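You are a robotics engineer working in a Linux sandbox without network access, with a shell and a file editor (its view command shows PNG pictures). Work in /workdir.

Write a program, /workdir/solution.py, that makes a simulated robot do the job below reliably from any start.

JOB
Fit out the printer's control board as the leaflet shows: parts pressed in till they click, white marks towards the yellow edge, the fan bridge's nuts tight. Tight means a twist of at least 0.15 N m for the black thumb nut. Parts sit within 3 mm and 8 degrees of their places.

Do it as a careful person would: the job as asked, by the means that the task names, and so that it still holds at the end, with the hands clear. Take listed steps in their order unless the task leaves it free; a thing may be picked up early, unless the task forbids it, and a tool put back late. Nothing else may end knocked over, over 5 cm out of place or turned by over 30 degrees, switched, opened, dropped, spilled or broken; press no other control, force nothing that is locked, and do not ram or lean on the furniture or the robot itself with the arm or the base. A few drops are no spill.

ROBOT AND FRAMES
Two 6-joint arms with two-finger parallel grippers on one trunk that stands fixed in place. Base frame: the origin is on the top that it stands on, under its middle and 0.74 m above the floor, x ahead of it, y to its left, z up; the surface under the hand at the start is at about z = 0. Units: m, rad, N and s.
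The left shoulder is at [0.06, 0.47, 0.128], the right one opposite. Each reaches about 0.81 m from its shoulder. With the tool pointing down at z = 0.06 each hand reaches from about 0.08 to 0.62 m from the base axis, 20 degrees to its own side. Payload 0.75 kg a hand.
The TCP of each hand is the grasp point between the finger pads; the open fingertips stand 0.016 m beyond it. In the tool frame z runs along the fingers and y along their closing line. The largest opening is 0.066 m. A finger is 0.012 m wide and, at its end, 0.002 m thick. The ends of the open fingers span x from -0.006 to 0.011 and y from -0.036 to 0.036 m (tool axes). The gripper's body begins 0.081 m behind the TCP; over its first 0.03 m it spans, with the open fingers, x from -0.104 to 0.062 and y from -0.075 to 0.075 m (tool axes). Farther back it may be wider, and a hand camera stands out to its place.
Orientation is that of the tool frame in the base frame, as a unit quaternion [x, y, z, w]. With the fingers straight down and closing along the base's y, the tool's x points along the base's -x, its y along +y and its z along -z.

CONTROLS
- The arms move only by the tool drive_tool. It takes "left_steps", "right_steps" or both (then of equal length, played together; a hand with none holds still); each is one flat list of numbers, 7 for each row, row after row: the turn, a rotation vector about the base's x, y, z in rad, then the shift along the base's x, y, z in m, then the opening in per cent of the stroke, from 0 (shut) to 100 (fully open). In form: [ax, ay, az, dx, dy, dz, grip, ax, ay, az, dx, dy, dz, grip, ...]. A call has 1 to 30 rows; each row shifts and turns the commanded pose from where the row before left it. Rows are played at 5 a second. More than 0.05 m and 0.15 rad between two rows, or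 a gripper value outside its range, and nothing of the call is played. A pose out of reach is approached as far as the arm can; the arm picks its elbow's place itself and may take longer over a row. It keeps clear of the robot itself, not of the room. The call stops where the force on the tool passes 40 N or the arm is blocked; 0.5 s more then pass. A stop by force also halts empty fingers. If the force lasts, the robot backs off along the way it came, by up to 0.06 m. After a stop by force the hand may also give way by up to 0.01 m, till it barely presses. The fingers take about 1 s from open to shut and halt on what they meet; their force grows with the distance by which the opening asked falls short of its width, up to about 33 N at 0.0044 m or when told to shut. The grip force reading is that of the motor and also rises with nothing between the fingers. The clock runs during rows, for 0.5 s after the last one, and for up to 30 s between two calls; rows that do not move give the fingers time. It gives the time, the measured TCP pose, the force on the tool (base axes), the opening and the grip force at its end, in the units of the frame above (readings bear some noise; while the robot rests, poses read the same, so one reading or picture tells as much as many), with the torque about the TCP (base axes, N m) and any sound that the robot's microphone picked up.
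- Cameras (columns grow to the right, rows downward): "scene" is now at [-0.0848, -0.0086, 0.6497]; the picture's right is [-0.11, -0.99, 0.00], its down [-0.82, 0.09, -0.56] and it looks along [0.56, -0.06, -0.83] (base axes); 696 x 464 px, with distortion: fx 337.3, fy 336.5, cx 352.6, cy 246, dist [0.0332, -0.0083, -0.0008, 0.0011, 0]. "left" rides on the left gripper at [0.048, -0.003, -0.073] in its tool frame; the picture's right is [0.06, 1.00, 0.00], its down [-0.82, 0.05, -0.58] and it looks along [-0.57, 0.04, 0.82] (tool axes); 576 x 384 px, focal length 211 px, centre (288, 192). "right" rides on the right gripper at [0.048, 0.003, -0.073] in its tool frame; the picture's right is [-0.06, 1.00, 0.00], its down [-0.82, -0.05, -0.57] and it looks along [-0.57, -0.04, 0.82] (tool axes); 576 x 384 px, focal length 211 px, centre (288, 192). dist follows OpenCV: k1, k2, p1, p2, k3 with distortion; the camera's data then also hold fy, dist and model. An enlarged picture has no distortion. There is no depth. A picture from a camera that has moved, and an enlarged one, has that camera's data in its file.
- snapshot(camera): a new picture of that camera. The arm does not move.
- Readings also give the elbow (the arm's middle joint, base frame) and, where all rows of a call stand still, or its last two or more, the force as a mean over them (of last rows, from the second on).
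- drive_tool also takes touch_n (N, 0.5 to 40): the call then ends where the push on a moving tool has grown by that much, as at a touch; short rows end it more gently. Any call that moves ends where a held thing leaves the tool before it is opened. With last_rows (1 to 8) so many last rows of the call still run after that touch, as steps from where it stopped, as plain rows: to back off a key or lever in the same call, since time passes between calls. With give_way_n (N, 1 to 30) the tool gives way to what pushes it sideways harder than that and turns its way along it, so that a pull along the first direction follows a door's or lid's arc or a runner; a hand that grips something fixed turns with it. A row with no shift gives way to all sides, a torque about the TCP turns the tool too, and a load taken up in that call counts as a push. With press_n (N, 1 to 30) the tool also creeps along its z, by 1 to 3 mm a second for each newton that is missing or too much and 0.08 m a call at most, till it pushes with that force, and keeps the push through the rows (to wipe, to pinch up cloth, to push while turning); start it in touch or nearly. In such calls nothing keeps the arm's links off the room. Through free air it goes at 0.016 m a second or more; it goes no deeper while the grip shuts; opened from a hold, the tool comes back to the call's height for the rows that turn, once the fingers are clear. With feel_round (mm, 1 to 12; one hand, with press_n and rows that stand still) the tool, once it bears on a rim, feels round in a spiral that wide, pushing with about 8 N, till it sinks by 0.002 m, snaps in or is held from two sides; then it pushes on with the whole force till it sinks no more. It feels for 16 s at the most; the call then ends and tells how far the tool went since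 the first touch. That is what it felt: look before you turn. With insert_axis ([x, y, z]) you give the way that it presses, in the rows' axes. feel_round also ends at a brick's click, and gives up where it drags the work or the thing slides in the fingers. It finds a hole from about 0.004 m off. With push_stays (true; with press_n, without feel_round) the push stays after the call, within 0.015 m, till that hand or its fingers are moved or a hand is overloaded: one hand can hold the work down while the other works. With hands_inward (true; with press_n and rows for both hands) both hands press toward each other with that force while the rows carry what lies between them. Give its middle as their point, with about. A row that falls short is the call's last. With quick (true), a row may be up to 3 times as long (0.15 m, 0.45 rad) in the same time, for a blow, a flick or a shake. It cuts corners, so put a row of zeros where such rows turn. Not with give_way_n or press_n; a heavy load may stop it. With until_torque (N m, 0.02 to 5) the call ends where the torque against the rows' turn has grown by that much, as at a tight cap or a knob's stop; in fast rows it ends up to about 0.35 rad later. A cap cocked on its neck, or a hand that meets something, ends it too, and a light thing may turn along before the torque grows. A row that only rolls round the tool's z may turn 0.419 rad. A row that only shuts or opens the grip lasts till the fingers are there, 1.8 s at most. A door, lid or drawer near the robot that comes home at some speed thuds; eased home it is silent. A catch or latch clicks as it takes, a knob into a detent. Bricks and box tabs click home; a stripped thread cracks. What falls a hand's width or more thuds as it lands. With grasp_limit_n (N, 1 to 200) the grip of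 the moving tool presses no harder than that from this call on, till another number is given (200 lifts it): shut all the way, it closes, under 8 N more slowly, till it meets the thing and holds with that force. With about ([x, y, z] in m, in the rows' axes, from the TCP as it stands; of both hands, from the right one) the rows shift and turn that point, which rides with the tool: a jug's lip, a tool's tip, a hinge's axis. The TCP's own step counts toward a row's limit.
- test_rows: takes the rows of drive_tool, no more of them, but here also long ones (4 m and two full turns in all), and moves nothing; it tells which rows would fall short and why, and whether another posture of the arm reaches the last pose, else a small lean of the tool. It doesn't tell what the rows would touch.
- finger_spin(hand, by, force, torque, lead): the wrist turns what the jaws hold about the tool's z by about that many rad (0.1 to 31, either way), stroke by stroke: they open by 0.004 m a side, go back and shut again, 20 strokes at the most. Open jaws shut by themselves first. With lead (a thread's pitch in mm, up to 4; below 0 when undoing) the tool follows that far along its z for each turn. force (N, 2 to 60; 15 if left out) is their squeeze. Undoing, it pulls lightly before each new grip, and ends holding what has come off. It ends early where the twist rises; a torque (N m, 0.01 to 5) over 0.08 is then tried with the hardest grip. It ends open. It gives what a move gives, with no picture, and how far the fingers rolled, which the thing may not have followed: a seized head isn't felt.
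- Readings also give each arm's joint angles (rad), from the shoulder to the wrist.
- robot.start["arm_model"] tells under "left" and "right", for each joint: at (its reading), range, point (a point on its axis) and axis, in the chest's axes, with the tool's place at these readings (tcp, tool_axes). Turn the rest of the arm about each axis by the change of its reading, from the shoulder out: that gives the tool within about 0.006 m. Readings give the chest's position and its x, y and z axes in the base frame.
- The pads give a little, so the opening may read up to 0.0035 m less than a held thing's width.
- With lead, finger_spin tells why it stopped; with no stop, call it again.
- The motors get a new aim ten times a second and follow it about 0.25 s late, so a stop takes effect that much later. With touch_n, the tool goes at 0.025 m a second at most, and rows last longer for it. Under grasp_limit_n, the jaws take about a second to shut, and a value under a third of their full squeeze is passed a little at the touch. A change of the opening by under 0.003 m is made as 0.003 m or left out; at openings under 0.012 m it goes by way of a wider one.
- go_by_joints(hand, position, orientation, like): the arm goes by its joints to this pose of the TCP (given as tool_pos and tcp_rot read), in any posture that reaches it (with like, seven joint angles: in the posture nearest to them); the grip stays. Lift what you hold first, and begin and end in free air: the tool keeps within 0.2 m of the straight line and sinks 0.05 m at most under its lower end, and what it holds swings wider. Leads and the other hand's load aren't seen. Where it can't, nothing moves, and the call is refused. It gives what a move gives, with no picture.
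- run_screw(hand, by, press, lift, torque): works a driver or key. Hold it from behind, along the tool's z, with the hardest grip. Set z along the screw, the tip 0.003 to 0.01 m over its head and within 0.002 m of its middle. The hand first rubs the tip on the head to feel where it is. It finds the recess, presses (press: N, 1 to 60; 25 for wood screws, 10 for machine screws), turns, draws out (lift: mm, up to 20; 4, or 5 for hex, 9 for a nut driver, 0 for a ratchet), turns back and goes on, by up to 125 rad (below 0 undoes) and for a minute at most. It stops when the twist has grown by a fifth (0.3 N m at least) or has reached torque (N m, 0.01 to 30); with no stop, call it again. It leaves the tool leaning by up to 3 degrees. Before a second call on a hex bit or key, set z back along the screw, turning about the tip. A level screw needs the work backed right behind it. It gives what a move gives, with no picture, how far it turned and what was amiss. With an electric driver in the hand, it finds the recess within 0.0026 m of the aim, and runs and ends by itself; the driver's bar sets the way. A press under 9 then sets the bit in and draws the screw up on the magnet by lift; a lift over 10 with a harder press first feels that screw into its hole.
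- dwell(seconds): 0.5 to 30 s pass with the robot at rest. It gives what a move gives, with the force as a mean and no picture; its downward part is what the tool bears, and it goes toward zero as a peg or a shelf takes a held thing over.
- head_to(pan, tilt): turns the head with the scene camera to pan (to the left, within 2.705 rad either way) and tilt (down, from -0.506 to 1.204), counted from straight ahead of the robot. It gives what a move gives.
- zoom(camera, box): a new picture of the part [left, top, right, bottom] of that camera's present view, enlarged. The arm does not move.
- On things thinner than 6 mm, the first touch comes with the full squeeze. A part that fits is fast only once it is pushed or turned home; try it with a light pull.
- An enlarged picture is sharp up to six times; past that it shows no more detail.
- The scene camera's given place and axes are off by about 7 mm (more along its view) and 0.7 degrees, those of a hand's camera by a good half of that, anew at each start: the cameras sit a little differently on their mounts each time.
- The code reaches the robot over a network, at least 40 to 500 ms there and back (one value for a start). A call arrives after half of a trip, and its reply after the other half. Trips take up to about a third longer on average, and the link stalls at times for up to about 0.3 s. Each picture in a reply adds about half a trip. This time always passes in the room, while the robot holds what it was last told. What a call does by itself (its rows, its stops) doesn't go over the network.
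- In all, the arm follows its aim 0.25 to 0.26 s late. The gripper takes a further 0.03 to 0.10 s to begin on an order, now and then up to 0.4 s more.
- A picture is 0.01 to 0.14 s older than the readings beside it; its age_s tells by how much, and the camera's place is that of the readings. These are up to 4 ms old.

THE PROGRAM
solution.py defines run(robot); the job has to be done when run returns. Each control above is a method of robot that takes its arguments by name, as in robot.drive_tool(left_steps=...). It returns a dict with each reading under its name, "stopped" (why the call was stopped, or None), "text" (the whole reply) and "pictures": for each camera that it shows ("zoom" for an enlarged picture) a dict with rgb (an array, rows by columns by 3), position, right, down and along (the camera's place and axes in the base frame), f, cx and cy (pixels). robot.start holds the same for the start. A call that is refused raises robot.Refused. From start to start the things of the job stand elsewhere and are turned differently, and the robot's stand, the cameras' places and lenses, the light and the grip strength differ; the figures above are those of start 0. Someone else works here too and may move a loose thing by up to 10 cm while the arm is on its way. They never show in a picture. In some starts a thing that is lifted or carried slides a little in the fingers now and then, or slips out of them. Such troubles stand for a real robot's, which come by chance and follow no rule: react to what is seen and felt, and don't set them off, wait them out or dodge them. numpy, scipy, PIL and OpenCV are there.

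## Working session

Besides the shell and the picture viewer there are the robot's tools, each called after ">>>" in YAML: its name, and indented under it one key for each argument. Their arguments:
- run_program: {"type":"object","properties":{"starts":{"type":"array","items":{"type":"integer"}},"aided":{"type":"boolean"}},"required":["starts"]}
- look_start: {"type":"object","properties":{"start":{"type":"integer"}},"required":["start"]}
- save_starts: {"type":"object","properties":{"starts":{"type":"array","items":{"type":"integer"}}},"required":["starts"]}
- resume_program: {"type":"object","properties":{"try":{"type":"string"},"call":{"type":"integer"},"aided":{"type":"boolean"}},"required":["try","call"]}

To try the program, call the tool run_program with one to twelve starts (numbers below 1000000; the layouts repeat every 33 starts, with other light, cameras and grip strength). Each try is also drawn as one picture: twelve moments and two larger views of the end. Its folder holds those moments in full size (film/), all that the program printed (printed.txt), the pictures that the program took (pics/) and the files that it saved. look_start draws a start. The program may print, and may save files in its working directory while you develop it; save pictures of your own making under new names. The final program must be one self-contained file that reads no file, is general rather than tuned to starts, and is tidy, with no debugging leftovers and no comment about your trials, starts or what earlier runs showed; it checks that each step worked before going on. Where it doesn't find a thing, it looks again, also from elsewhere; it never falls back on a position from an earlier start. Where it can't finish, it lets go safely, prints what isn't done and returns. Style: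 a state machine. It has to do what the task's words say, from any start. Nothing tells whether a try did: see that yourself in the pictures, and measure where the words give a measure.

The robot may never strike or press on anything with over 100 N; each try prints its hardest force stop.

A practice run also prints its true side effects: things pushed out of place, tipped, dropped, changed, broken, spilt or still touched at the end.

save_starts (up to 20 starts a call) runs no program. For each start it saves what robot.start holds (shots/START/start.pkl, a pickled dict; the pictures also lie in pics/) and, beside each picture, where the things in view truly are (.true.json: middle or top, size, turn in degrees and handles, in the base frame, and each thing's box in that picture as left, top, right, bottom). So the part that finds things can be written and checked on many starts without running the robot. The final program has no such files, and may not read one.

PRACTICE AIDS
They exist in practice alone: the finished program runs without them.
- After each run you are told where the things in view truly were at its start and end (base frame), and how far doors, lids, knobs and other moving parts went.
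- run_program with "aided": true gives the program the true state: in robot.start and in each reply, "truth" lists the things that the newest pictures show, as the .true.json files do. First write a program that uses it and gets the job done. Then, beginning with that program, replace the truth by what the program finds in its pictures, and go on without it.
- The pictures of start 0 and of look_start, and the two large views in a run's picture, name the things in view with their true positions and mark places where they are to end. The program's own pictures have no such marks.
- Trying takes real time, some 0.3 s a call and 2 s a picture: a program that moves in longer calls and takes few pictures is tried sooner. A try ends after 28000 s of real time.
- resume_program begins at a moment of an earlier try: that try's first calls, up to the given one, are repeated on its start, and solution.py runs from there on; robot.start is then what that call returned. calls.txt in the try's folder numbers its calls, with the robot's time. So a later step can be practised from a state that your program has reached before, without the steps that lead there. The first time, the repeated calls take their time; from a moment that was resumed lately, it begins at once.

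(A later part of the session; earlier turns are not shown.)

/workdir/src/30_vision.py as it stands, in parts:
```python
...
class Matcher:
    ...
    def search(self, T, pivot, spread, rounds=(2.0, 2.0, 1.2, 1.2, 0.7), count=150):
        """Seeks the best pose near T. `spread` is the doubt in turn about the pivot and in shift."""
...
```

View /workdir/v/a.png

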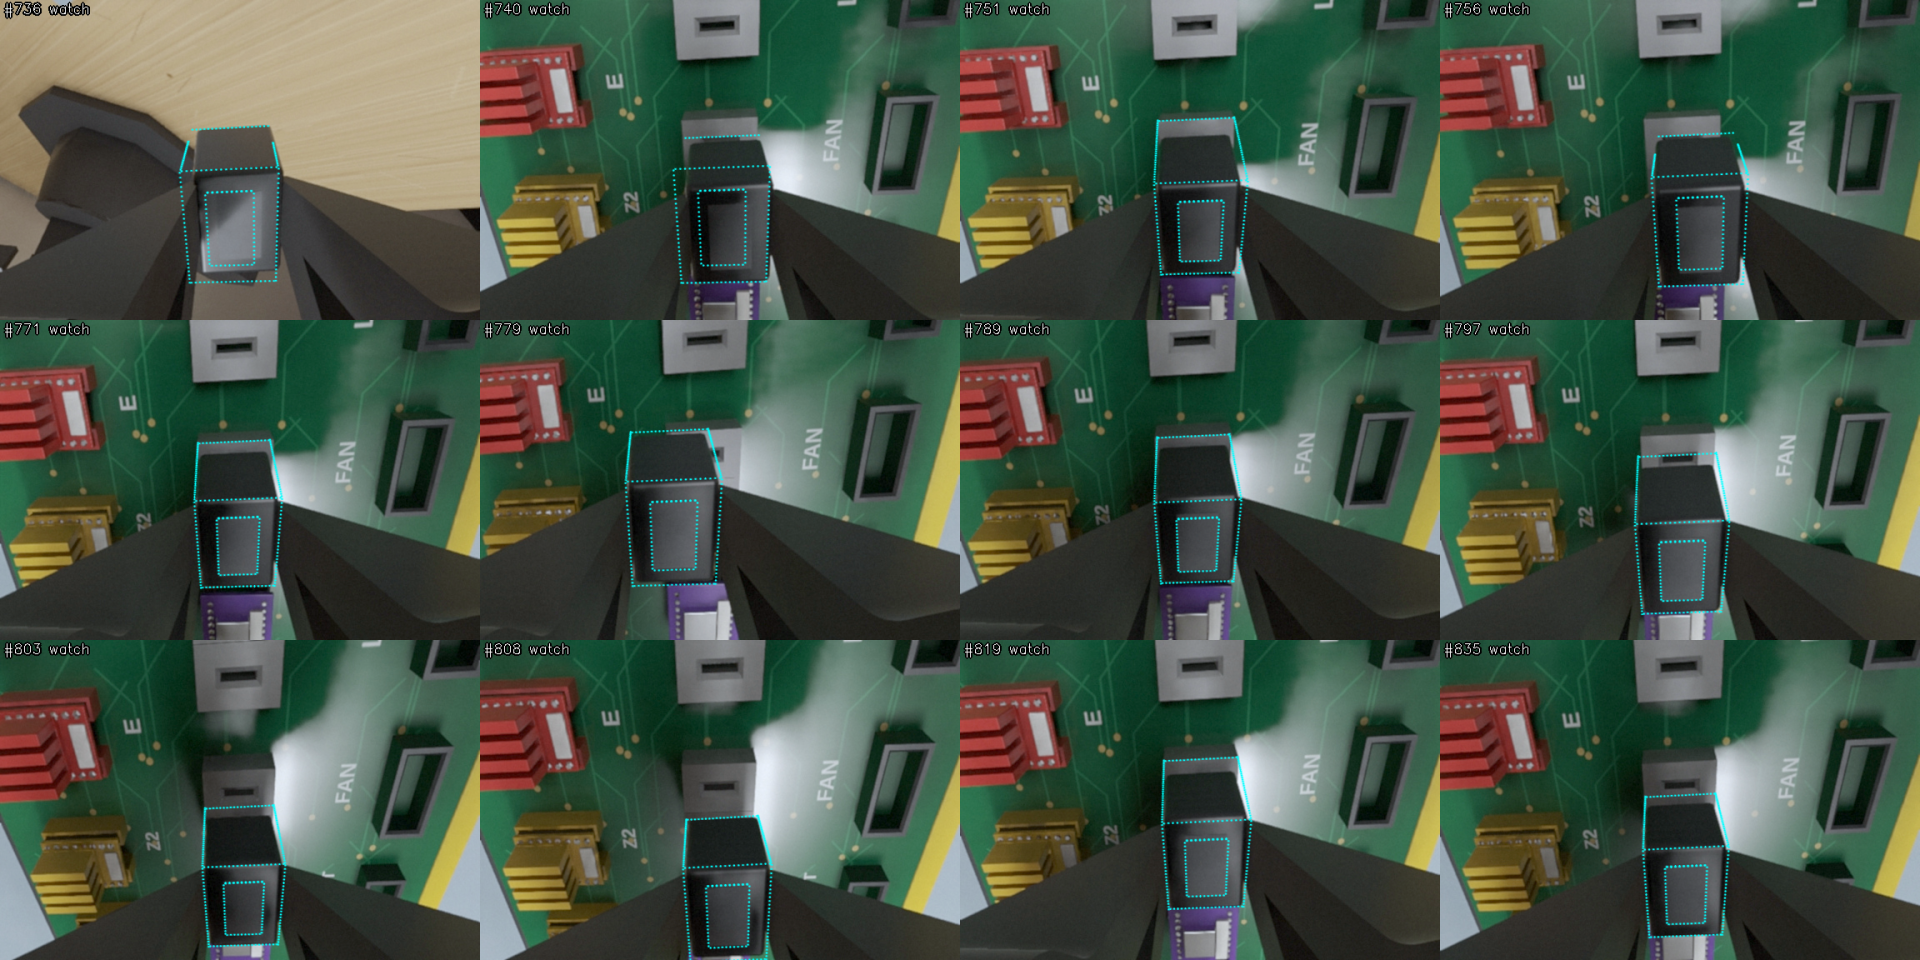

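```bash
cd /workdir && cat > dev/landings.py <<'E'
import re,glob,sys,collections
C=collections.defaultdict(list)
for f in sorted(sum([glob.glob('/workdir/runs/%s_*/log.txt'%a) for a in sys.argv[1:]],[])):
    n=0;kind=None
    for l in open(f):
        m=re.search(r'STATE (\w+) (.*) cpu',l)
        if m:
            if m[1]=='end_part': C[m[2].split()[-1]].append((n,f.split('/')[-2])); n=0
        if l.rstrip().endswith('landed'): n+=1
for k,v in C.items():
    c=collections.Counter(n for n,_ in v)
    print(k,len(v),sorted(c.items()),[(r,n) for n,r in v if n>=5])
E
python3 dev/landings.py 040 041 042 044; cat src/35_things.py
```

```text
# ---------------------------------------------------------------------------------------------
# The things of the job, as the leaflet shows them
# ---------------------------------------------------------------------------------------------
# The board's frame has its origin in the middle of its top, x away from the yellow edge and y to the left.
# A part's frame is parallel to that when the part is fitted, with its origin on the socket's mouth.

HALF_TURN = pose(turn(np.pi * Z))


@dataclass
class Grip:
    """Two parallel faces to pinch: the closing axis, and the box between them."""
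    axis: int
    low: tuple
    high: tuple
    cost: float = 0.0


@dataclass(eq=False)
class Kind:
    name: str
    colour: str
    shape: Shape        # how it looks
    body: Shape         # the room that it takes
    grips: list
    symmetry: list
    top: tuple = None   # where a fingertip presses it home
    flip: np.ndarray = None  # a turn after which it looks nearly, but not quite, the same

    @property
    def stem(self):
        """How far it reaches into its socket."""
        return -self.shape.low[2]

    @property
    def makeshifts(self):
        """A pinch from end to end, to fetch out a part that cannot be taken by its sides."""
        low, high = self.grips[0].low, self.grips[0].high
        return [Grip(2, (*low[:2], -self.stem), (*high[:2], self.top[2]), 2.0)] if self.top else []


def header(axis, count, apart):
    """Two rows of pins along the x or y axis, each in a black strip."""
    def oriented(along, across, z, colour):
        return block(*((along, across) if axis == 0 else (across, along)), z, colour)

    solids = []
    for row in (-apart / 2, apart / 2):
        solids.append(oriented(2.54 * count - 0.05, about(row, 2.4), (0, 2.4), "black"))
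        solids += [oriented(about(2.54 * (k - (count - 1) / 2), 0.64), about(row, 0.64), (-6.05, 0), "gold")
                   for k in range(count)]
    return solids


def driver(colour):
    card, sink = block(21.45, 15.45, (2.4, 4.1), colour, 0.3), (-4.15, 9.75)
    looks = [card, block(sink, 12.9, (4.1, 6.5), colour), block((-10, -6.6), 8.8, (4.1, 5.25), "white")]
    looks += [block(sink, about(3.567 * (k - 1.5), 2.2), (6.5, 16.9), colour) for k in range(4)]
    body = [block(21.45, 15.45, (0, 4.1), colour), block(sink, 12.9, (4.1, 16.9), colour),
            block(18.5, 13.4, (-6.05, 0), colour)]
    grips = [Grip(1, (-4.15, -6.45, 7), (9.75, 6.45, 16.9)), Grip(0, (-4.15, -6.45, 7), (9.75, 6.45, 16.9), 0.3),
             Grip(0, (-10.7, -7.7, 0.5), (10.7, 7.7, 4.1), 0.2), Grip(1, (-10.7, -7.7, 0.5), (10.7, 7.7, 4.1), 0.2)]
    return Kind(f"{colour} driver", colour, Shape(looks + header(0, 8, 12.7), 0.8), Shape(body, 2), grips,
                [np.eye(4)], (1, 0, 16.9), HALF_TURN)


def module(name, colour, length, pins, fittings):
    looks = [block(20.6, length, (2.4, 4), colour, 0.3), block((-7.2, -3.8), 16, (4, 5.5), "white")]
    body = [block(20.6, length, (0, 4), colour), block(12, 11, (4, 7), colour),
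            block(15.9, 2.54 * pins - 1.9, (-6.05, 0), colour)]
    box = (-10.3, -length / 2, 0.5), (10.3, length / 2, 4)
    return Kind(name, colour, Shape(looks + fittings + header(1, pins, 15.24), 0.8), Shape(body, 2),
                [Grip(0, *box, 0.2), Grip(1, *box)], [np.eye(4)], (0, 0, 7), HALF_TURN)


def relay():
    case = block(16, 22, (0, 24), "black", 0.9)
    blades = [block(7, about(y, 1), (-8.3, 0), "gold") for y in (-6.1, 6.1)]
    label, box = block(8, 14, (23.9, 24.1), "metal"), ((-8, -11, 0), (8, 11, 24))
    return Kind("relay", "black", Shape([case, label] + blades, 0.8), Shape([case, block(7, 13.2, (-8.3, 0), "gold")], 2),
                [Grip(0, *box), Grip(1, *box)], [np.eye(4), HALF_TURN], (0, 0, 24))


def fuse(name, colour):
    looks = [block(18.9, 4.6, (0, 11.05), colour, 0.5), block(19.4, 5.3, (11.05, 12.55), colour, 0.4)]
    looks += [block(about(x, 5.2), 0.7, (-6.65, 0), "metal") for x in (-4.7, 4.7)]
    body = [block(19, 5, (0, 12.55), colour), block(14.6, 0.7, (-6.65, 0), colour)]
    box = (-9.5, -2.5, 0), (9.5, 2.5, 12.55)
    return Kind(f"{name} fuse", colour, Shape(looks, 0.8), Shape(body, 2), [Grip(0, *box), Grip(1, *box)],
                [np.eye(4), HALF_TURN], (0, 0, 12.55))


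def terminal_block(colour, ways):
    width = 7.6 * ways - 0.2
    body = [block(12.8, width, (0, 14.9), colour, 0.6), block(6.9, width - 4, (-8, 0), colour, 0.5)]
    looks = [block((-6.3, -2.7), width - 2.6, (14.9, 15.9), "white")]
    for y in 7.6 * (np.arange(ways) - (ways - 1) / 2):
        looks += [column(2, y, 2.3, (14.8, 15.1), "metal", 10), block((-6.6, -6), about(y, 4.2), (3, 7.4), "black")]
    box = (-6.4, -width / 2, 0), (6.4, width / 2, 14.9)
    return Kind(f"{colour} terminal block", colour, Shape(body + looks, 0.8), Shape(body, 2),
                [Grip(0, *box), Grip(1, *box)], [np.eye(4)], (0, 0, 14.9), HALF_TURN)


def stick():
    solids = [block(17, 7.6, (0, 31.5), "teal", 1.6), block(8.4, 2.5, (-6.5, 0), "metal", 0.5)]
    box = (-8.5, -3.8, 1), (8.5, 3.8, 30.5)
    return Kind("stick", "teal", Shape(solids, 0.8), Shape(solids, 2), [Grip(0, *box), Grip(1, *box)],
                [np.eye(4), HALF_TURN], (0, 0, 31.5))


def bridge():
    solids = [block(46, 216, (0, 4), "white")] + [block(40, about(y, 40), (4, 14), "black", 0.3) for y in (-30, 30)]
    marks = [column(0, y, 8, (14, 14.1), "white") for y in (-30, 30)] + [column(0, y, 3.3, (4, 4.1), "metal") for y in (-95, 95)]
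    grips = [Grip(0, (-20, low, 4), (20, low + 14, 14)) for low in (-24, 10)]
    return Kind("fan bridge", "black", Shape(solids + marks, 1.5), Shape(solids, 4), grips, [np.eye(4), HALF_TURN])


def thumb_nut():
    section = [(x, y, z) for y in (-2.3, 2.3) for z, reach in ((2.4, 11.8), (12.6, 11.8), (14, 10.2)) for x in (-reach, reach)]
    ribs = [(np.array(section) @ turn(k * np.pi / 5 * Z).T, "black", 0.0) for k in range(5)]
    core, body = ((np.vstack([column(0, 0, 7.2, (0,), "", 20)[0], column(0, 0, radius, (foot, 14), "", 20)[0]]), "black", 0.0)
                  for radius, foot in ((10.5, 1.7), (11.9, 2.4)))
    rings = [column(0, 0, 6, (13, 14.05), "gold", 20), column(0, 0, 3.9, (-0.1, 14.1), "black", 10)]
    return Kind("thumb nut", "black", Shape(ribs + [core] + rings, 1.0), Shape([body], 3),
                [Grip(1, (-4, -11.9, 2.4), (4, 11.9, 12.6)), Grip(2, (-7, -7, 0), (7, 7, 14), 0.3)],
                [pose(turn(k * np.pi / 5 * Z)) for k in range(10)], flip=pose(turn(np.pi * X), 15 * Z))


DRIVERS = {colour: driver(colour) for colour in ("blue", "gold", "red")}
PROCESSOR = module("processor", "blue", 43.6, 16, [block(11.8, 10.8, (4, 7.05), "black"),
                                                   block(8.4, (14.5, 21.3), (4, 7.05), "metal", 0.3),
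                                                   block(8.6, about(-14, 3.5), (4, 6.1), "metal", 0.5)])
WIRELESS = module("wireless module", "purple", 25.8, 9, [block(12, 11, (4, 7), "metal", 0.3)])
STICK, RELAY, BRIDGE, NUT = stick(), relay(), bridge(), thumb_nut()
FUSES = [fuse("red", "red"), fuse("blue", "blue"), fuse("yellow", "gold")]
GREEN_BLOCK, ORANGE_BLOCK = terminal_block("green", 2), terminal_block("orange", 3)

BOARD_HEIGHT = 63.0
STUD = 12.0     # length of the threaded studs on the posts
STUD_END = 8.0  # and what stands out of the bridge
POSTS = [np.array([44.0, y, 33.0]) for y in (95, -95)]
SUPPLY = Shape([block((-61, 65), 207, (-BOARD_HEIGHT, -5), "metal")], 50)


def board_shapes():
    """The board as it looks, the room that it takes on its power supply, and the fittings on it."""
    def socket(x, y, depth, width, height, colour):
        return block(about(x, depth), about(y, width), (0, height), colour)

    sockets = [socket(44, 32 * k + row, 22.24, 4.85, 8.34, colour) for row in (-6.35, 6.35)
               for k, colour in zip(range(2, -3, -1), ("blue", "blue", "gold", "gold", "red"))]
    sockets += [socket(row, y, 4.75, length, 7.91, "black") for row in (-7.6, 7.6) for y, length in ((48, 42.35), (-3, 24.58))]
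    sockets += [socket(0, y, 18, 24, 9.67, "white") for y in (-44, -81)] + [socket(0, 92, 12.43, 6.7, 8.64, "metal")]
    sockets += [socket(-44, y, 20.82, 7.51, 8.59, "black") for y in (90, 68, 46)]
    sockets += [socket(-44, y, 11.48, width, 9.13, "black") for y, width in ((16, 15.74), (-13, 15.74), (-47, 23.34), (-84, 23.34))]
    posts = [solid for x, y, top in POSTS for solid in (column(x, y, 6, (0, top), "metal", 6),
                                                        column(x, y, 2.96, (top, top + STUD), "metal", 16))]
    plate = [block((-61.1, 69.7), 211.8, (-2.5, 0), "board"), block((-61.1, 71.5), 217.6, (-5, -2.49), "black"),
             block((-68.4, -61.1), 217.6, (-9.7, 0), "gold")]
    base = SUPPLY.solids + [block((-68.4, 71.5), 217.6, (-10, 0), "metal")]
    return Shape(plate + sockets + posts, 2), Shape(base + sockets + posts, 3), Shape(plate[2:] + sockets + posts, 20)


BOARD, BOARD_BODY, FITTINGS = board_shapes()
BRIDGE_SEAT = np.array([44.0, 0.0, 33.0])
BRIDGED_BOARD = Shape(BOARD.solids + [(corners + BRIDGE_SEAT, *rest) for corners, *rest in BRIDGE.shape.solids[:-2]], 2)
MAT = Shape([block((-143, 141), 732, (-BOARD_HEIGHT, 8 - BOARD_HEIGHT), "white")], 3)
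HOLDERS = Shape([block(about(-91.8, 25.5), about(y, 12.3), (-55, -49), "white") for y in (-156, -196, -236)]
                + [block(about(-31.5, 18.4), about(y, width), (-55, -47.3), "white")
                   for y, width in ((-156, 22.5), (-211, 22.5), (-266, 30.4), (-321, 30.4))]
                + [block(about(-90, 19.6), about(-301, 13.7), (-55, -48.5), "white")], 3)

# What goes where, in the leaflet's order.
PLAN = ([(DRIVERS[colour], (44, y, 8.34)) for colour, y in zip(("blue", "blue", "gold", "gold", "red"), range(64, -65, -32))]
        + [(PROCESSOR, (0, 48, 7.91)), (WIRELESS, (0, -3, 7.91))]
        + [(STICK, (0, 92, 8.64)), (RELAY, (0, -44, 9.67)), (RELAY, (0, -81, 9.67))]
        + [(kind, (-44, y, 8.59)) for kind, y in zip(FUSES, (90, 68, 46))]
        + [(kind, (-44, y, 9.13)) for kind, y in ((GREEN_BLOCK, 16), (GREEN_BLOCK, -13), (ORANGE_BLOCK, -47), (ORANGE_BLOCK, -84))]
        + [(BRIDGE, BRIDGE_SEAT)] + [(NUT, post + 4 * Z) for post in POSTS])


# ---------------------------------------------------------------------------------------------
# The gripper
# ---------------------------------------------------------------------------------------------

TIP = np.array([3.2, 0.0, 16.0])  # middle of the fingertips, in the tool's frame
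FULL_OPENING = 66.0


def finger(side):
    """One finger of the shut gripper, as two solids between sections (z, x from, x to, y from, y to)."""
    tip, waist = (16, -1.8, 8.2, 0, 1.6), (-24, -16.2, 16.7, 4.05, 18.8)
    rear = [waist, (-45, -24, 29, 6, 28), (-54, -27, 31, 7, 28), (-63, -24, 26, 7.9, 28)]
    return [(np.array([[x, side * y, z] for z, *span in sections for x in span[:2] for y in span[2:]], float), "black", 0.0)
            for sections in ([tip, waist], rear)]


FINGERS = {side: Shape(finger(side), 2) for side in (-1, 1)}
PALM = Shape([block((-22, 24), 150, (-111, -80), "black"), block((-22, 24), 122, (-80, -63), "black"),
              block((22, 70), 22, (-94, -68), "black"), block((-112, -22), 50, (-150, -92), "black"),
              block((-30, 26), 72, (-200, -111), "black")], 8)


def finger_ends(opening):
    """The wedges in which both fingers end, as one shape."""
    return Shape([(finger(side)[0][0] + side * opening / 2 * Y, "black", 0.0) for side in (-1, 1)], 0.7)


def finger_places(opening):
    """Both fingers with their poses in the tool's frame."""
    return [(shape, shift(side * opening / 2 * Y)) for side, shape in FINGERS.items()]
```

```bash
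cd /workdir && cat src/30_vision.py
```

```text
# ---------------------------------------------------------------------------------------------
# Matching models to pictures
# ---------------------------------------------------------------------------------------------

def ramp(value, middle, width):
    return np.clip((value - middle) / width + 0.5, 0, 1)


def colour_maps(rgb, sheen=0.0):
    """For each colour, how much every pixel looks like it, if it may be paler by a share; a lit white is about 1."""
    hue, saturation, value = cv2.split(cv2.cvtColor(np.ascontiguousarray(rgb, "f") + 0.02, cv2.COLOR_RGB2HSV))
    maps = [np.exp(-0.5 * (((hue - h + 180) % 360 - 180) / spread) ** 4 / 4) * ramp(saturation / (1 - sheen), least, 0.2)
            * ramp(value, 0.08, 0.06) for h, spread, least in HUES.values()]
    plain = 1 - ramp(saturation, 0.33, 0.2)
    dark = 1 - ramp(value, 0.52, 0.3)
    return np.array(maps + [dark * np.maximum(plain, 1 - ramp(value, 0.15, 0.1)),
                            plain * ramp(value, 0.3, 0.3), 0.5 + 0.2 * plain], "f")


class Picture:
    """A pinhole picture, balanced to white, with the pose of its camera in the base frame."""

    def __init__(self, rgb, focal, centre, camera):
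        self.rgb, self.focal, self.centre, self.camera = rgb, float(focal), np.array(centre, float), camera
        self.size = np.array(rgb.shape[1::-1])
        self._tone = None

    @classmethod
    def of(cls, shot, white):
        u, _, vt = np.linalg.svd(np.c_[shot["right"], shot["down"], shot["along"]])
        rgb = shot["rgb"]
        if "dist" in shot:
            lens = np.array([[shot["f"], 0, shot["cx"]], [0, shot["fy"], shot["cy"]], [0, 0, 1.0]])
            pinhole = lens.copy()
            pinhole[1, 1] = shot["f"]
            rgb = cv2.undistort(rgb, lens, np.array(shot["dist"], float), None, pinhole)
        return cls(rgb.astype("f") / np.asarray(white, "f"), shot["f"], (shot["cx"] - 0.5, shot["cy"] - 0.5),
                   pose(u @ vt, 1000 * np.array(shot["position"])))

    @property
    def tone(self):
        """The picture with its shadows lifted, for finding edges."""
        if self._tone is None:
            self._tone = cv2.GaussianBlur(np.sqrt(self.rgb + 0.02) * 230, (0, 0), 0.8)
        return self._tone

    def project(self, points):
        """Pixels of points in the camera's frame."""
        return self.focal * points[..., :2] / np.maximum(points[..., 2:], 1.0) + self.centre

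    def ray(self, pixel):
        pixel = np.asarray(pixel, float)
        return unit(np.concatenate([(pixel - self.centre) / self.focal, np.ones(pixel.shape[:-1] + (1,))], -1))

    def shows(self, points, margin=3):
        pixel = self.project(points)
        return (points[..., 2] > 15) & np.all((pixel >= margin) & (pixel <= self.size - 1 - margin), axis=-1)

    def scaled(self, factor):
        size = np.maximum(8, np.round(self.size * factor)).astype(int)
        factor = size[0] / self.size[0]
        rgb = cv2.resize(self.rgb, None, fx=factor, fy=factor, interpolation=cv2.INTER_AREA)
        return Picture(rgb, self.focal * factor, (self.centre + 0.5) * factor - 0.5, self.camera)

    def window(self, target, half_width, scale):
        """A square picture that looks straight at a point of the camera's frame, `scale` pixels to the mm."""
        focal, half = scale * norm(target), int(half_width * scale)
        source = self.scaled(1.5 * focal / self.focal) if focal < 0.6 * self.focal else self
        R = align(Z, target)
        lens = [np.array([[f, 0, c[0]], [0, f, c[1]], [0, 0, 1.0]])
                for f, c in ((source.focal, source.centre), (focal, (half, half)))]
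        rgb = cv2.warpPerspective(source.rgb, lens[0] @ R @ np.linalg.inv(lens[1]), (2 * half + 1,) * 2,
                                  flags=cv2.INTER_LINEAR | cv2.WARP_INVERSE_MAP, borderMode=cv2.BORDER_REPLICATE)
        return Picture(rgb, focal, (half, half), self.camera @ pose(R)), pose(R)


class Cues:
    """Maps that score a model's face points by their colour and its edge points by their direction."""
    BINS = 12

    def __init__(self, picture, surroundings=True):
        self.picture = picture
        likeness = colour_maps(picture.rgb)
        telling = 1.0
        if surroundings:
            cell = np.clip(np.sqrt(picture.rgb) * 17, 0, 19).astype(int) @ np.array([400, 20, 1])
            rim = np.ones(cell.shape, bool)
            rim[len(rim) // 7:-(len(rim) // 7), len(rim) // 7:-(len(rim) // 7)] = False
            telling = 1 / (1 + 150 * np.bincount(cell[rim], minlength=8000)[cell] / rim.sum())
        colour = likeness * telling - 0.7 * (1 - likeness)
        if surroundings:
            colour += 1.2 * telling * (colour_maps(picture.rgb, 0.65) - likeness)
        colour[COLOURS.index("metal")] = likeness[COLOURS.index("metal")] - 0.6
        tone = np.sqrt(picture.rgb + 0.02) * 230
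        gx, gy = cv2.Sobel(tone, -1, 1, 0) / 8, cv2.Sobel(tone, -1, 0, 1) / 8
        xx, xy, yy = (np.einsum("ijk,ijk->ij", a, b) for a, b in ((gx, gx), (gx, gy), (gy, gy)))
        total = xx + yy + 1e-6
        strength = total / (total + 40)
        edges = []
        for a in np.arange(self.BINS) * np.pi / self.BINS:
            s, c = np.float32(np.sin(a)), np.float32(np.cos(a))
            share = (xx * s * s - 2 * xy * s * c + yy * c * c) / total
            share *= share
            edges.append(strength * share * share - 0.22)
        self.sharp = np.concatenate([colour, edges]).astype("f")
        self._blurred = {}

    def maps(self, blur):
        if blur not in self._blurred:
            maps = np.array([cv2.GaussianBlur(m, (0, 0), blur) for m in self.sharp])
            maps[len(COLOURS):] = (maps[len(COLOURS):] + 0.22) * np.sqrt(max(1.0, blur)) - 0.22
            maps[:, [0, -1]], maps[:, :, [0, -1]] = 0, 0
            self._blurred[blur] = maps
        return self._blurred[blur]

    def layers(self, colours, directions):
        """Map index of face points with these colours, then of edge points with these directions."""
        bins = np.round(directions * self.BINS / np.pi).astype(int) % self.BINS + len(COLOURS)
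        return np.concatenate([np.broadcast_to(colours, bins.shape[:-1] + colours.shape[-1:]), bins], -1)

    def lookup(self, blur, layers, u, v):
        maps = self.maps(blur)
        _, rows, columns = maps.shape
        u, v = np.clip(u + 0.5, 0, columns - 1).astype(np.int32), np.clip(v + 0.5, 0, rows - 1).astype(np.int32)
        return maps.ravel().take((layers * (rows * columns)).astype(np.int32) + v * columns + u)

    def scorer(self, T, sight):
        """A function that scores small moves (turns about a pivot, shifts) of the model at pose T."""
        picture = self.picture
        edge = carry(T, sight.edge)
        along = picture.project(edge + sight.tangent @ T[:3, :3].T) - picture.project(edge)
        layers = self.layers(sight.colour, np.arctan2(along[:, 1], along[:, 0]))
        points = np.vstack([carry(T, sight.face), edge])
        weight = np.r_[np.full(len(sight.face), sight.face_area), EDGE_WORTH * sight.edge_weight].astype("f")

        def score(steps, pivot, blur):
            R = Rotation.from_rotvec(steps[:, :3]).as_matrix().astype("f")
            moved = R @ (points - pivot).T.astype("f") + (pivot + steps[:, 3:]).astype("f")[:, :, None]
            scale = np.float32(picture.focal) / np.maximum(moved[:, 2], 1)
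            u, v = (moved[:, k] * scale + np.float32(picture.centre[k]) for k in (0, 1))
            size = np.float32(pivot[2]) / (pivot[2] + steps[:, 5])
            return self.lookup(blur, layers, u, v) @ weight / weight.sum() * size ** 1.5

        return score


EDGE_WORTH = 4.0  # mm2 of matching face that one mm of matching edge is worth
EDGE_BIAS = 0.12  # mm by which blur and glare may shift an outline


@dataclass
class Fit:
    """A model's pose in a camera's frame, with the evidence for it."""
    pose: np.ndarray
    edges: float = 0.0      # share of its visible edges that the picture has
    colour: float = 0.0     # share of its visible faces that have their colour
    score: float = 0.0      # evidence in all, to rank poses of one model in one picture
    seen: float = 0.0       # mm of visible edge
    information: np.ndarray = field(default_factory=lambda: np.zeros((6, 6)))
    pull: np.ndarray = field(default_factory=lambda: np.zeros(6))  # of the picture on the pose, against the prior

    @property
    def good(self):
        return self.seen > 20 and (self.edges > 0.55 or self.edges > 0.4 and self.edges + self.colour > 0.9)

    @property
    def fair(self):
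        """Good enough for a thing that was expected here; a dark one shows few edges against dark fingers."""
        return self.good or self.seen > 20 and self.edges > 0.28 and self.colour > 0.85

    @property
    def covariance(self):
        """Of the turn about the fit's pivot and of the shift, in the model's axes."""
        return np.linalg.inv(self.information + np.diag([4.0] * 3 + [1e-3] * 3))

    def weighed(self, expected, covariance, pivot, scale_error=0.008):
        """Weighs it against an expected pose. Returns the likeliest pose, its covariance, and the log of the odds."""
        noise = doubt(0.3 * DEG, 0.1, self.pose, scale_error * norm(self.pose[:3, 3]))
        damping = np.linalg.inv(np.eye(6) + self.information @ noise @ noise.T)
        information, hold = damping @ self.information, np.linalg.inv(covariance)
        back = gap(np.eye(4), inverse(self.pose) @ expected, pivot)
        pull, after = damping @ self.pull + hold @ back, np.linalg.inv(information + hold)
        odds = (pull @ after @ pull - back @ hold @ back - np.linalg.slogdet(np.eye(6) + covariance @ information)[1]) / 2
        return self.pose @ nudge(after @ pull, pivot), after, odds


class Matcher:
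    """Fits one shape to one picture. `hidden` are (shape, pose in the camera's frame) that may cover it."""

    def __init__(self, picture, shape, near, hidden=(), margin=10.0):
        self.picture, self.shape, self.hidden = picture, shape, hidden
        self.large = shape.radius > 60
        if self.large:
            self.coarse, self.to_coarse = picture.scaled(min(1.0, 260 / picture.size[0])), np.eye(4)
        else:
            self.coarse, from_coarse = picture.window(near, shape.radius + margin, 2.0)
            self.to_coarse = inverse(from_coarse)
        self.cues = Cues(self.coarse, surroundings=not self.large)

    def nearness(self, T):
        """How much larger the shape looks at this pose than at the distance that scores are reckoned for."""
        return 1.0 if self.large else self.coarse.focal / 2 / norm(carry(T, self.shape.middle))

    def sight(self, T, faces, edges):
        eye = inverse(T)[:3, 3]

        def wanted(points):
            points = carry(T, points)
            keep = self.picture.shows(points)
            for shape, place in self.hidden:
                k = np.flatnonzero(keep & shape_may_cover(shape, place, points))
                if len(k):
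                    keep[k] = shape.cast(inverse(place)[:3, 3], points[k] @ place[:3, :3])[0] > 0.995
            return keep

        if self.large:
            distance = norm(carry(T, self.shape.middle))
            low, high = [(self.picture.size * s - self.picture.centre) / self.picture.focal * distance for s in (0, 1)]
            corners = carry(T, self.shape.hull)
            if corners[:, 2].min() > 15:
                spread = corners[:, :2] / corners[:, 2:] * distance
                low, high = np.maximum(low, spread.min(0)), np.minimum(high, spread.max(0))
            rays, area = ray_grid(low, np.maximum(high, low + 1), distance, 2 * faces, T[:3, :3].T)
        else:
            rays, area = self.shape.rays_from(eye, faces)
        return self.shape.sight(eye, rays, area, wanted, edges)

    def search(self, T, pivot, spread, rounds=(2.0, 2.0, 1.2, 1.2, 0.7), count=150):
        """Seeks the best pose near T. `spread` is the doubt in turn about the pivot and in shift."""
        sight = self.sight(T, 260, 320)
        if len(sight.edge) < 8:
            return T
        start = self.to_coarse @ T
        score, centre = self.cues.scorer(start, sight), carry(start, pivot)
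        root = twice(start) @ spread
        pixel = norm(centre) / self.coarse.focal
        reach = np.sqrt((root[3:5] ** 2).sum(1)).max()
        mean, scatter = np.zeros(6), np.eye(6)
        if reach > 2 * pixel:
            line = np.linspace(-2.5, 2.5, int(np.clip(5 * reach / (2 * pixel), 5, 31)) | 1)
            across = np.linalg.svd(root[3:5])[2][:2]
            tries = np.array(list(itertools.product(line, line))) @ across
            mean = tries[np.argmax(score(tries @ root.T, centre, rounds[0]) - 0.004 * (tries ** 2).sum(1))]
            scatter -= across.T @ across * (1 - min(1.0, 2.5 * pixel / reach))
        for blur in rounds:
            tries = mean + RANDOM.normal(size=(count, 6)) @ scatter.T
            tries[0] = mean
            order = np.argsort(0.002 * (tries ** 2).sum(1) - score(tries @ root.T, centre, blur))
            best, weight = tries[order[:count // 10]], np.linspace(2, 0.2, count // 10)
            drift = best - mean
            mean = weight @ best / weight.sum()
            scatter = np.linalg.cholesky(0.75 * (drift.T * weight) @ drift / weight.sum() + 0.2 * scatter @ scatter.T
                                         + 1e-6 * np.eye(6))
        return inverse(self.to_coarse) @ nudge(root @ mean, centre) @ start

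    def edge_offsets(self, T, sight, reach):
        """Seeks each edge point's edge across its direction: the normals, offsets in pixels and contrasts."""
        picture, points = self.picture, carry(T, sight.edge)
        pixel = picture.project(points)
        along = unit(picture.project(points + 0.1 * sight.tangent @ T[:3, :3].T) - pixel)
        normal = np.c_[-along[:, 1], along[:, 0]]
        step = max(0.6, reach / 9)
        offsets = np.arange(-int(reach / step) - 2, int(reach / step) + 3) * step
        line = (pixel[:, None] + offsets[None, :, None] * normal[:, None]).astype("f")
        stride = max(1.3, 0.25 * picture.focal / points[:, 2].mean())
        profiles = [cv2.remap(picture.tone, line + (s * stride * along[:, None]).astype("f"), None, cv2.INTER_LINEAR,
                              borderMode=cv2.BORDER_REPLICATE) for s in (-1, 0, 1)]
        mean = sum(profiles) / 3
        rise, aslant = (mean[:, 2:] - mean[:, :-2]) / (2 * step), (profiles[2] - profiles[0])[:, 1:-1] / (2 * stride)
        contrast = np.sqrt(np.einsum("ijk,ijk->ij", rise, rise))
        clean = contrast - 1.5 * np.sqrt(np.einsum("ijk,ijk->ij", aslant, aslant))
        offsets = offsets[1:-1]
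        peak = (contrast[:, 1:-1] >= contrast[:, :-2]) & (contrast[:, 1:-1] >= contrast[:, 2:])
        merit = peak * np.sqrt(np.clip(clean[:, 1:-1], 0, 25)) * np.exp(-(offsets[1:-1] / reach) ** 2)
        row, k = np.arange(len(pixel)), merit.argmax(1) + 1
        a, b, c = contrast[row, k - 1], contrast[row, k], contrast[row, k + 1]
        offset = offsets[k] + step * np.clip(0.5 * (a - c) / (a - 2 * b + c - 1e-6), -0.5, 0.5)
        return normal, offset, np.where(merit.max(1) > 0, clean[row, k], 0) * picture.shows(points)

    def jacobian(self, T, points, normal, pivot):
        """Pixels that edge points move along their normals per turn about the pivot and shift, in model axes."""
        seen = carry(T, points)
        depth = seen[:, 2:]
        pull = self.picture.focal * np.c_[normal / depth, -(normal * seen[:, :2]).sum(1)[:, None] / depth ** 2]
        pull = pull @ T[:3, :3]
        return np.c_[np.cross(points - pivot, pull), pull]

    def refine(self, T, pivot, spread, prior=None, reaches=(1.2, 0.7, 0.4), most=700):
        """Draws the model's edges onto the picture's. `reaches` are in mm; the pose `prior` holds it lightly."""
        prior = T if prior is None else prior
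        hold = np.diag([0.0] * 6 + [EDGE_BIAS ** -2])
        hold[:6, :6] = np.linalg.inv(spread @ spread.T)
        scale = self.picture.focal / norm(carry(T, pivot))
        sight = None
        for n, reach in enumerate(reaches):
            if n % 2 == 0:
                sight = self.sight(T, 300 if n >= len(reaches) - 2 else 1, most)
            if len(sight.edge) < 8:
                return Fit(T)
            reach = max(reach * scale, 1.5 + reach * 1.5)
            for _ in range(2):
                normal, offset, contrast = self.edge_offsets(T, sight, reach)
                J = self.jacobian(T, sight.edge, normal, pivot)
                J = np.c_[J, (J[:, 3:] * sight.outward).sum(1)]
                found = np.clip((contrast - 0.7) / 2.5, 0, 1)
                trust = found * sight.edge_weight / (3 * max(1.0, 0.12 * scale) ** 2)
                back, step = np.r_[gap(np.eye(4), inverse(T) @ prior, pivot), 0], np.zeros(7)
                for width in (0.6, 0.35, 0.22, 0.22):
                    weight = trust / (1 + ((offset - J @ step) / (width * reach)) ** 2) ** 2
                    information = (J.T * weight) @ J
                    step = np.linalg.solve(information + hold, (J.T * weight) @ offset + hold @ back)
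                T = T @ nudge(step[:6], pivot)
        information = information[:6, :6] - np.outer(information[6, :6], information[6, :6]) / (information + hold)[6, 6]
        match = found * np.exp(-0.5 * ((offset - J @ step) / max(0.7, 0.14 * scale)) ** 2)
        pixel = self.coarse.project(carry(self.to_coarse @ T, sight.face))
        colour = self.cues.lookup(0.7, sight.colour, pixel[:, 0], pixel[:, 1])
        length, size = sight.edge_weight.sum(), self.nearness(T)
        return Fit(T, float(match @ sight.edge_weight / length), float(np.mean(colour > -0.2)) if len(colour) else 0.0,
                   float(colour.sum() * sight.face_area * size ** 2 + EDGE_WORTH * (match - 0.35) @ sight.edge_weight * size),
                   float(length), information, (hold @ (step - back))[:6])

    def track(self, T, spread, pivot=None, tries=3, enough=0.7):
        """The best fit near the expected pose T."""
        pivot = self.shape.middle if pivot is None else pivot
        fits = [self.refine(T, pivot, spread)]
        for _ in range(tries):
            if len(fits) > 1 and max(fits, key=lambda fit: fit.score).edges > enough:
                break
            fits.append(self.refine(self.search(T, pivot, spread), pivot, spread, T))
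        return max(fits, key=lambda fit: fit.score)

    def templates(self, distance):
        """The shape as seen from all round: per view its orientation, flat points, colours, directions, weights."""
        key = 170.0 if distance < 350 else 750.0
        if key not in self.shape.templates:
            views = []
            for k in np.arange(110) + 0.5:
                height, bearing = 1 - k / 55, k * 2.399963
                flat = np.sqrt(1 - height ** 2)
                R = facing([flat * np.cos(bearing), flat * np.sin(bearing), height]).T
                eye = self.shape.middle - key * R[2]
                sight = self.shape.sight(eye, *self.shape.rays_from(eye, 70), most=150)
                local = (np.vstack([sight.face, sight.edge]) - eye) @ R.T
                along = sight.tangent @ R.T
                weight = np.r_[np.full(len(sight.face), sight.face_area), EDGE_WORTH * sight.edge_weight]
                views.append((R, (key * (local[:, 0] + 1j * local[:, 1]) / local[:, 2]).astype("F"), sight.colour,
                              np.arctan2(along[:, 1], along[:, 0]), weight.astype("f")))
            self.shape.templates[key] = views
        return self.shape.templates[key]

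    def recognise(self, symmetry, slack=2.0, keep=10):
        """Fits the shape, in any orientation, to what lies in the middle of the window. The best come first."""
        distance = self.coarse.focal / 2.0
        rolls = np.arange(24) * np.pi / 12
        line = np.arange(-slack, slack + 0.1, 2.0)
        shifts = (line[:, None] + 1j * line).ravel().astype("F")
        guesses = []
        for R, flat, colours, directions, weight in self.templates(distance):
            body = colours == np.bincount(colours).argmax()
            offset = flat[:len(colours)][body].mean()
            spots = 2.0 * (np.exp(1j * rolls).astype("F")[:, None, None] * (flat - offset) + shifts[:, None])
            layers = self.cues.layers(colours, directions + rolls[:, None])[:, None]
            half = np.float32(self.coarse.centre[0])
            scores = self.cues.lookup(2.0, layers, spots.real + half, spots.imag + half) @ weight
            for k in np.argsort(-scores.max(1))[:3]:
                at = shifts[scores[k].argmax()] - np.exp(1j * rolls[k]) * offset
                guesses.append((scores[k].max(), turn(rolls[k] * Z) @ R, [at.real, at.imag, distance]))
        chosen = []
        for _, R, at in sorted(guesses, key=lambda guess: -guess[0]):
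            T = inverse(self.to_coarse) @ pose(R, at) @ shift(-self.shape.middle)
            if all(angle_between(T @ S, other) > 28 * DEG for other in chosen for S in symmetry):
                chosen.append(T)
                if len(chosen) == keep:
                    break
        return chosen


def patch_near(picture, colour, near, reach):
    """The middle of the largest patch of a colour near a point of the camera's frame, and its area."""
    window, from_window = picture.window(near, reach, 2.0)
    mask = cv2.GaussianBlur(Cues(window).sharp[COLOURS.index(colour)], (0, 0), 1.5) > 0.1
    count, _, stats, middles = cv2.connectedComponentsWithStats(mask.astype("u1"))
    if count < 2:
        return near, 0.0
    k = 1 + np.argmax(stats[1:, 4] * np.exp(-((middles[1:] - window.centre) ** 2).sum(1) / 2 / 24 ** 2))
    return from_window[:3, :3] @ window.ray(middles[k]) * norm(near), stats[k, 4] / 4


def locate(picture, kind, near, hidden):
    """The best fit of a kind of part, in any orientation, at a patch of its colour."""
    shape, fits = kind.shape, []
    matcher = Matcher(picture, shape, near, hidden)
    for T in matcher.recognise(kind.symmetry):
        spread = doubt(0.16, 1.5, T, 0.04 * norm(near))
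        T = matcher.search(T, shape.middle, spread, (2.0, 1.2, 1.2, 0.7), 100)
        fits.append(matcher.refine(T, shape.middle, spread, most=400))
    fits = sorted(fits, key=lambda fit: -fit.score)[:2]
    guesses = [fit.pose @ S for fit in fits for S in (np.eye(4), kind.flip) if S is not None]
    fits += [matcher.track(T, doubt(0.07, 1.0, T, 0.03 * norm(near)), tries=1) for T in guesses]
    return max(fits, key=lambda fit: fit.score)


def shape_may_cover(shape, place, points):
    """Whether the rays to these points of the camera's frame pass the shape's bounding sphere."""
    middle = carry(place, shape.middle)
    rays = unit(points)
    return np.linalg.norm(middle - (rays @ middle)[:, None] * rays, axis=1) < shape.radius


def doubt(angle, distance, T=None, depth=None):
    """Spread of a pose in model axes; with `depth`, that is the doubt along the camera's line of sight."""
    spread = np.diag([angle] * 3 + [distance] * 3).astype(float)
    if depth is not None:
        ray = unit(inverse(T)[:3, 3])
        spread[3:, 3:] += (depth - distance) * np.outer(ray, ray)
    return spread
```

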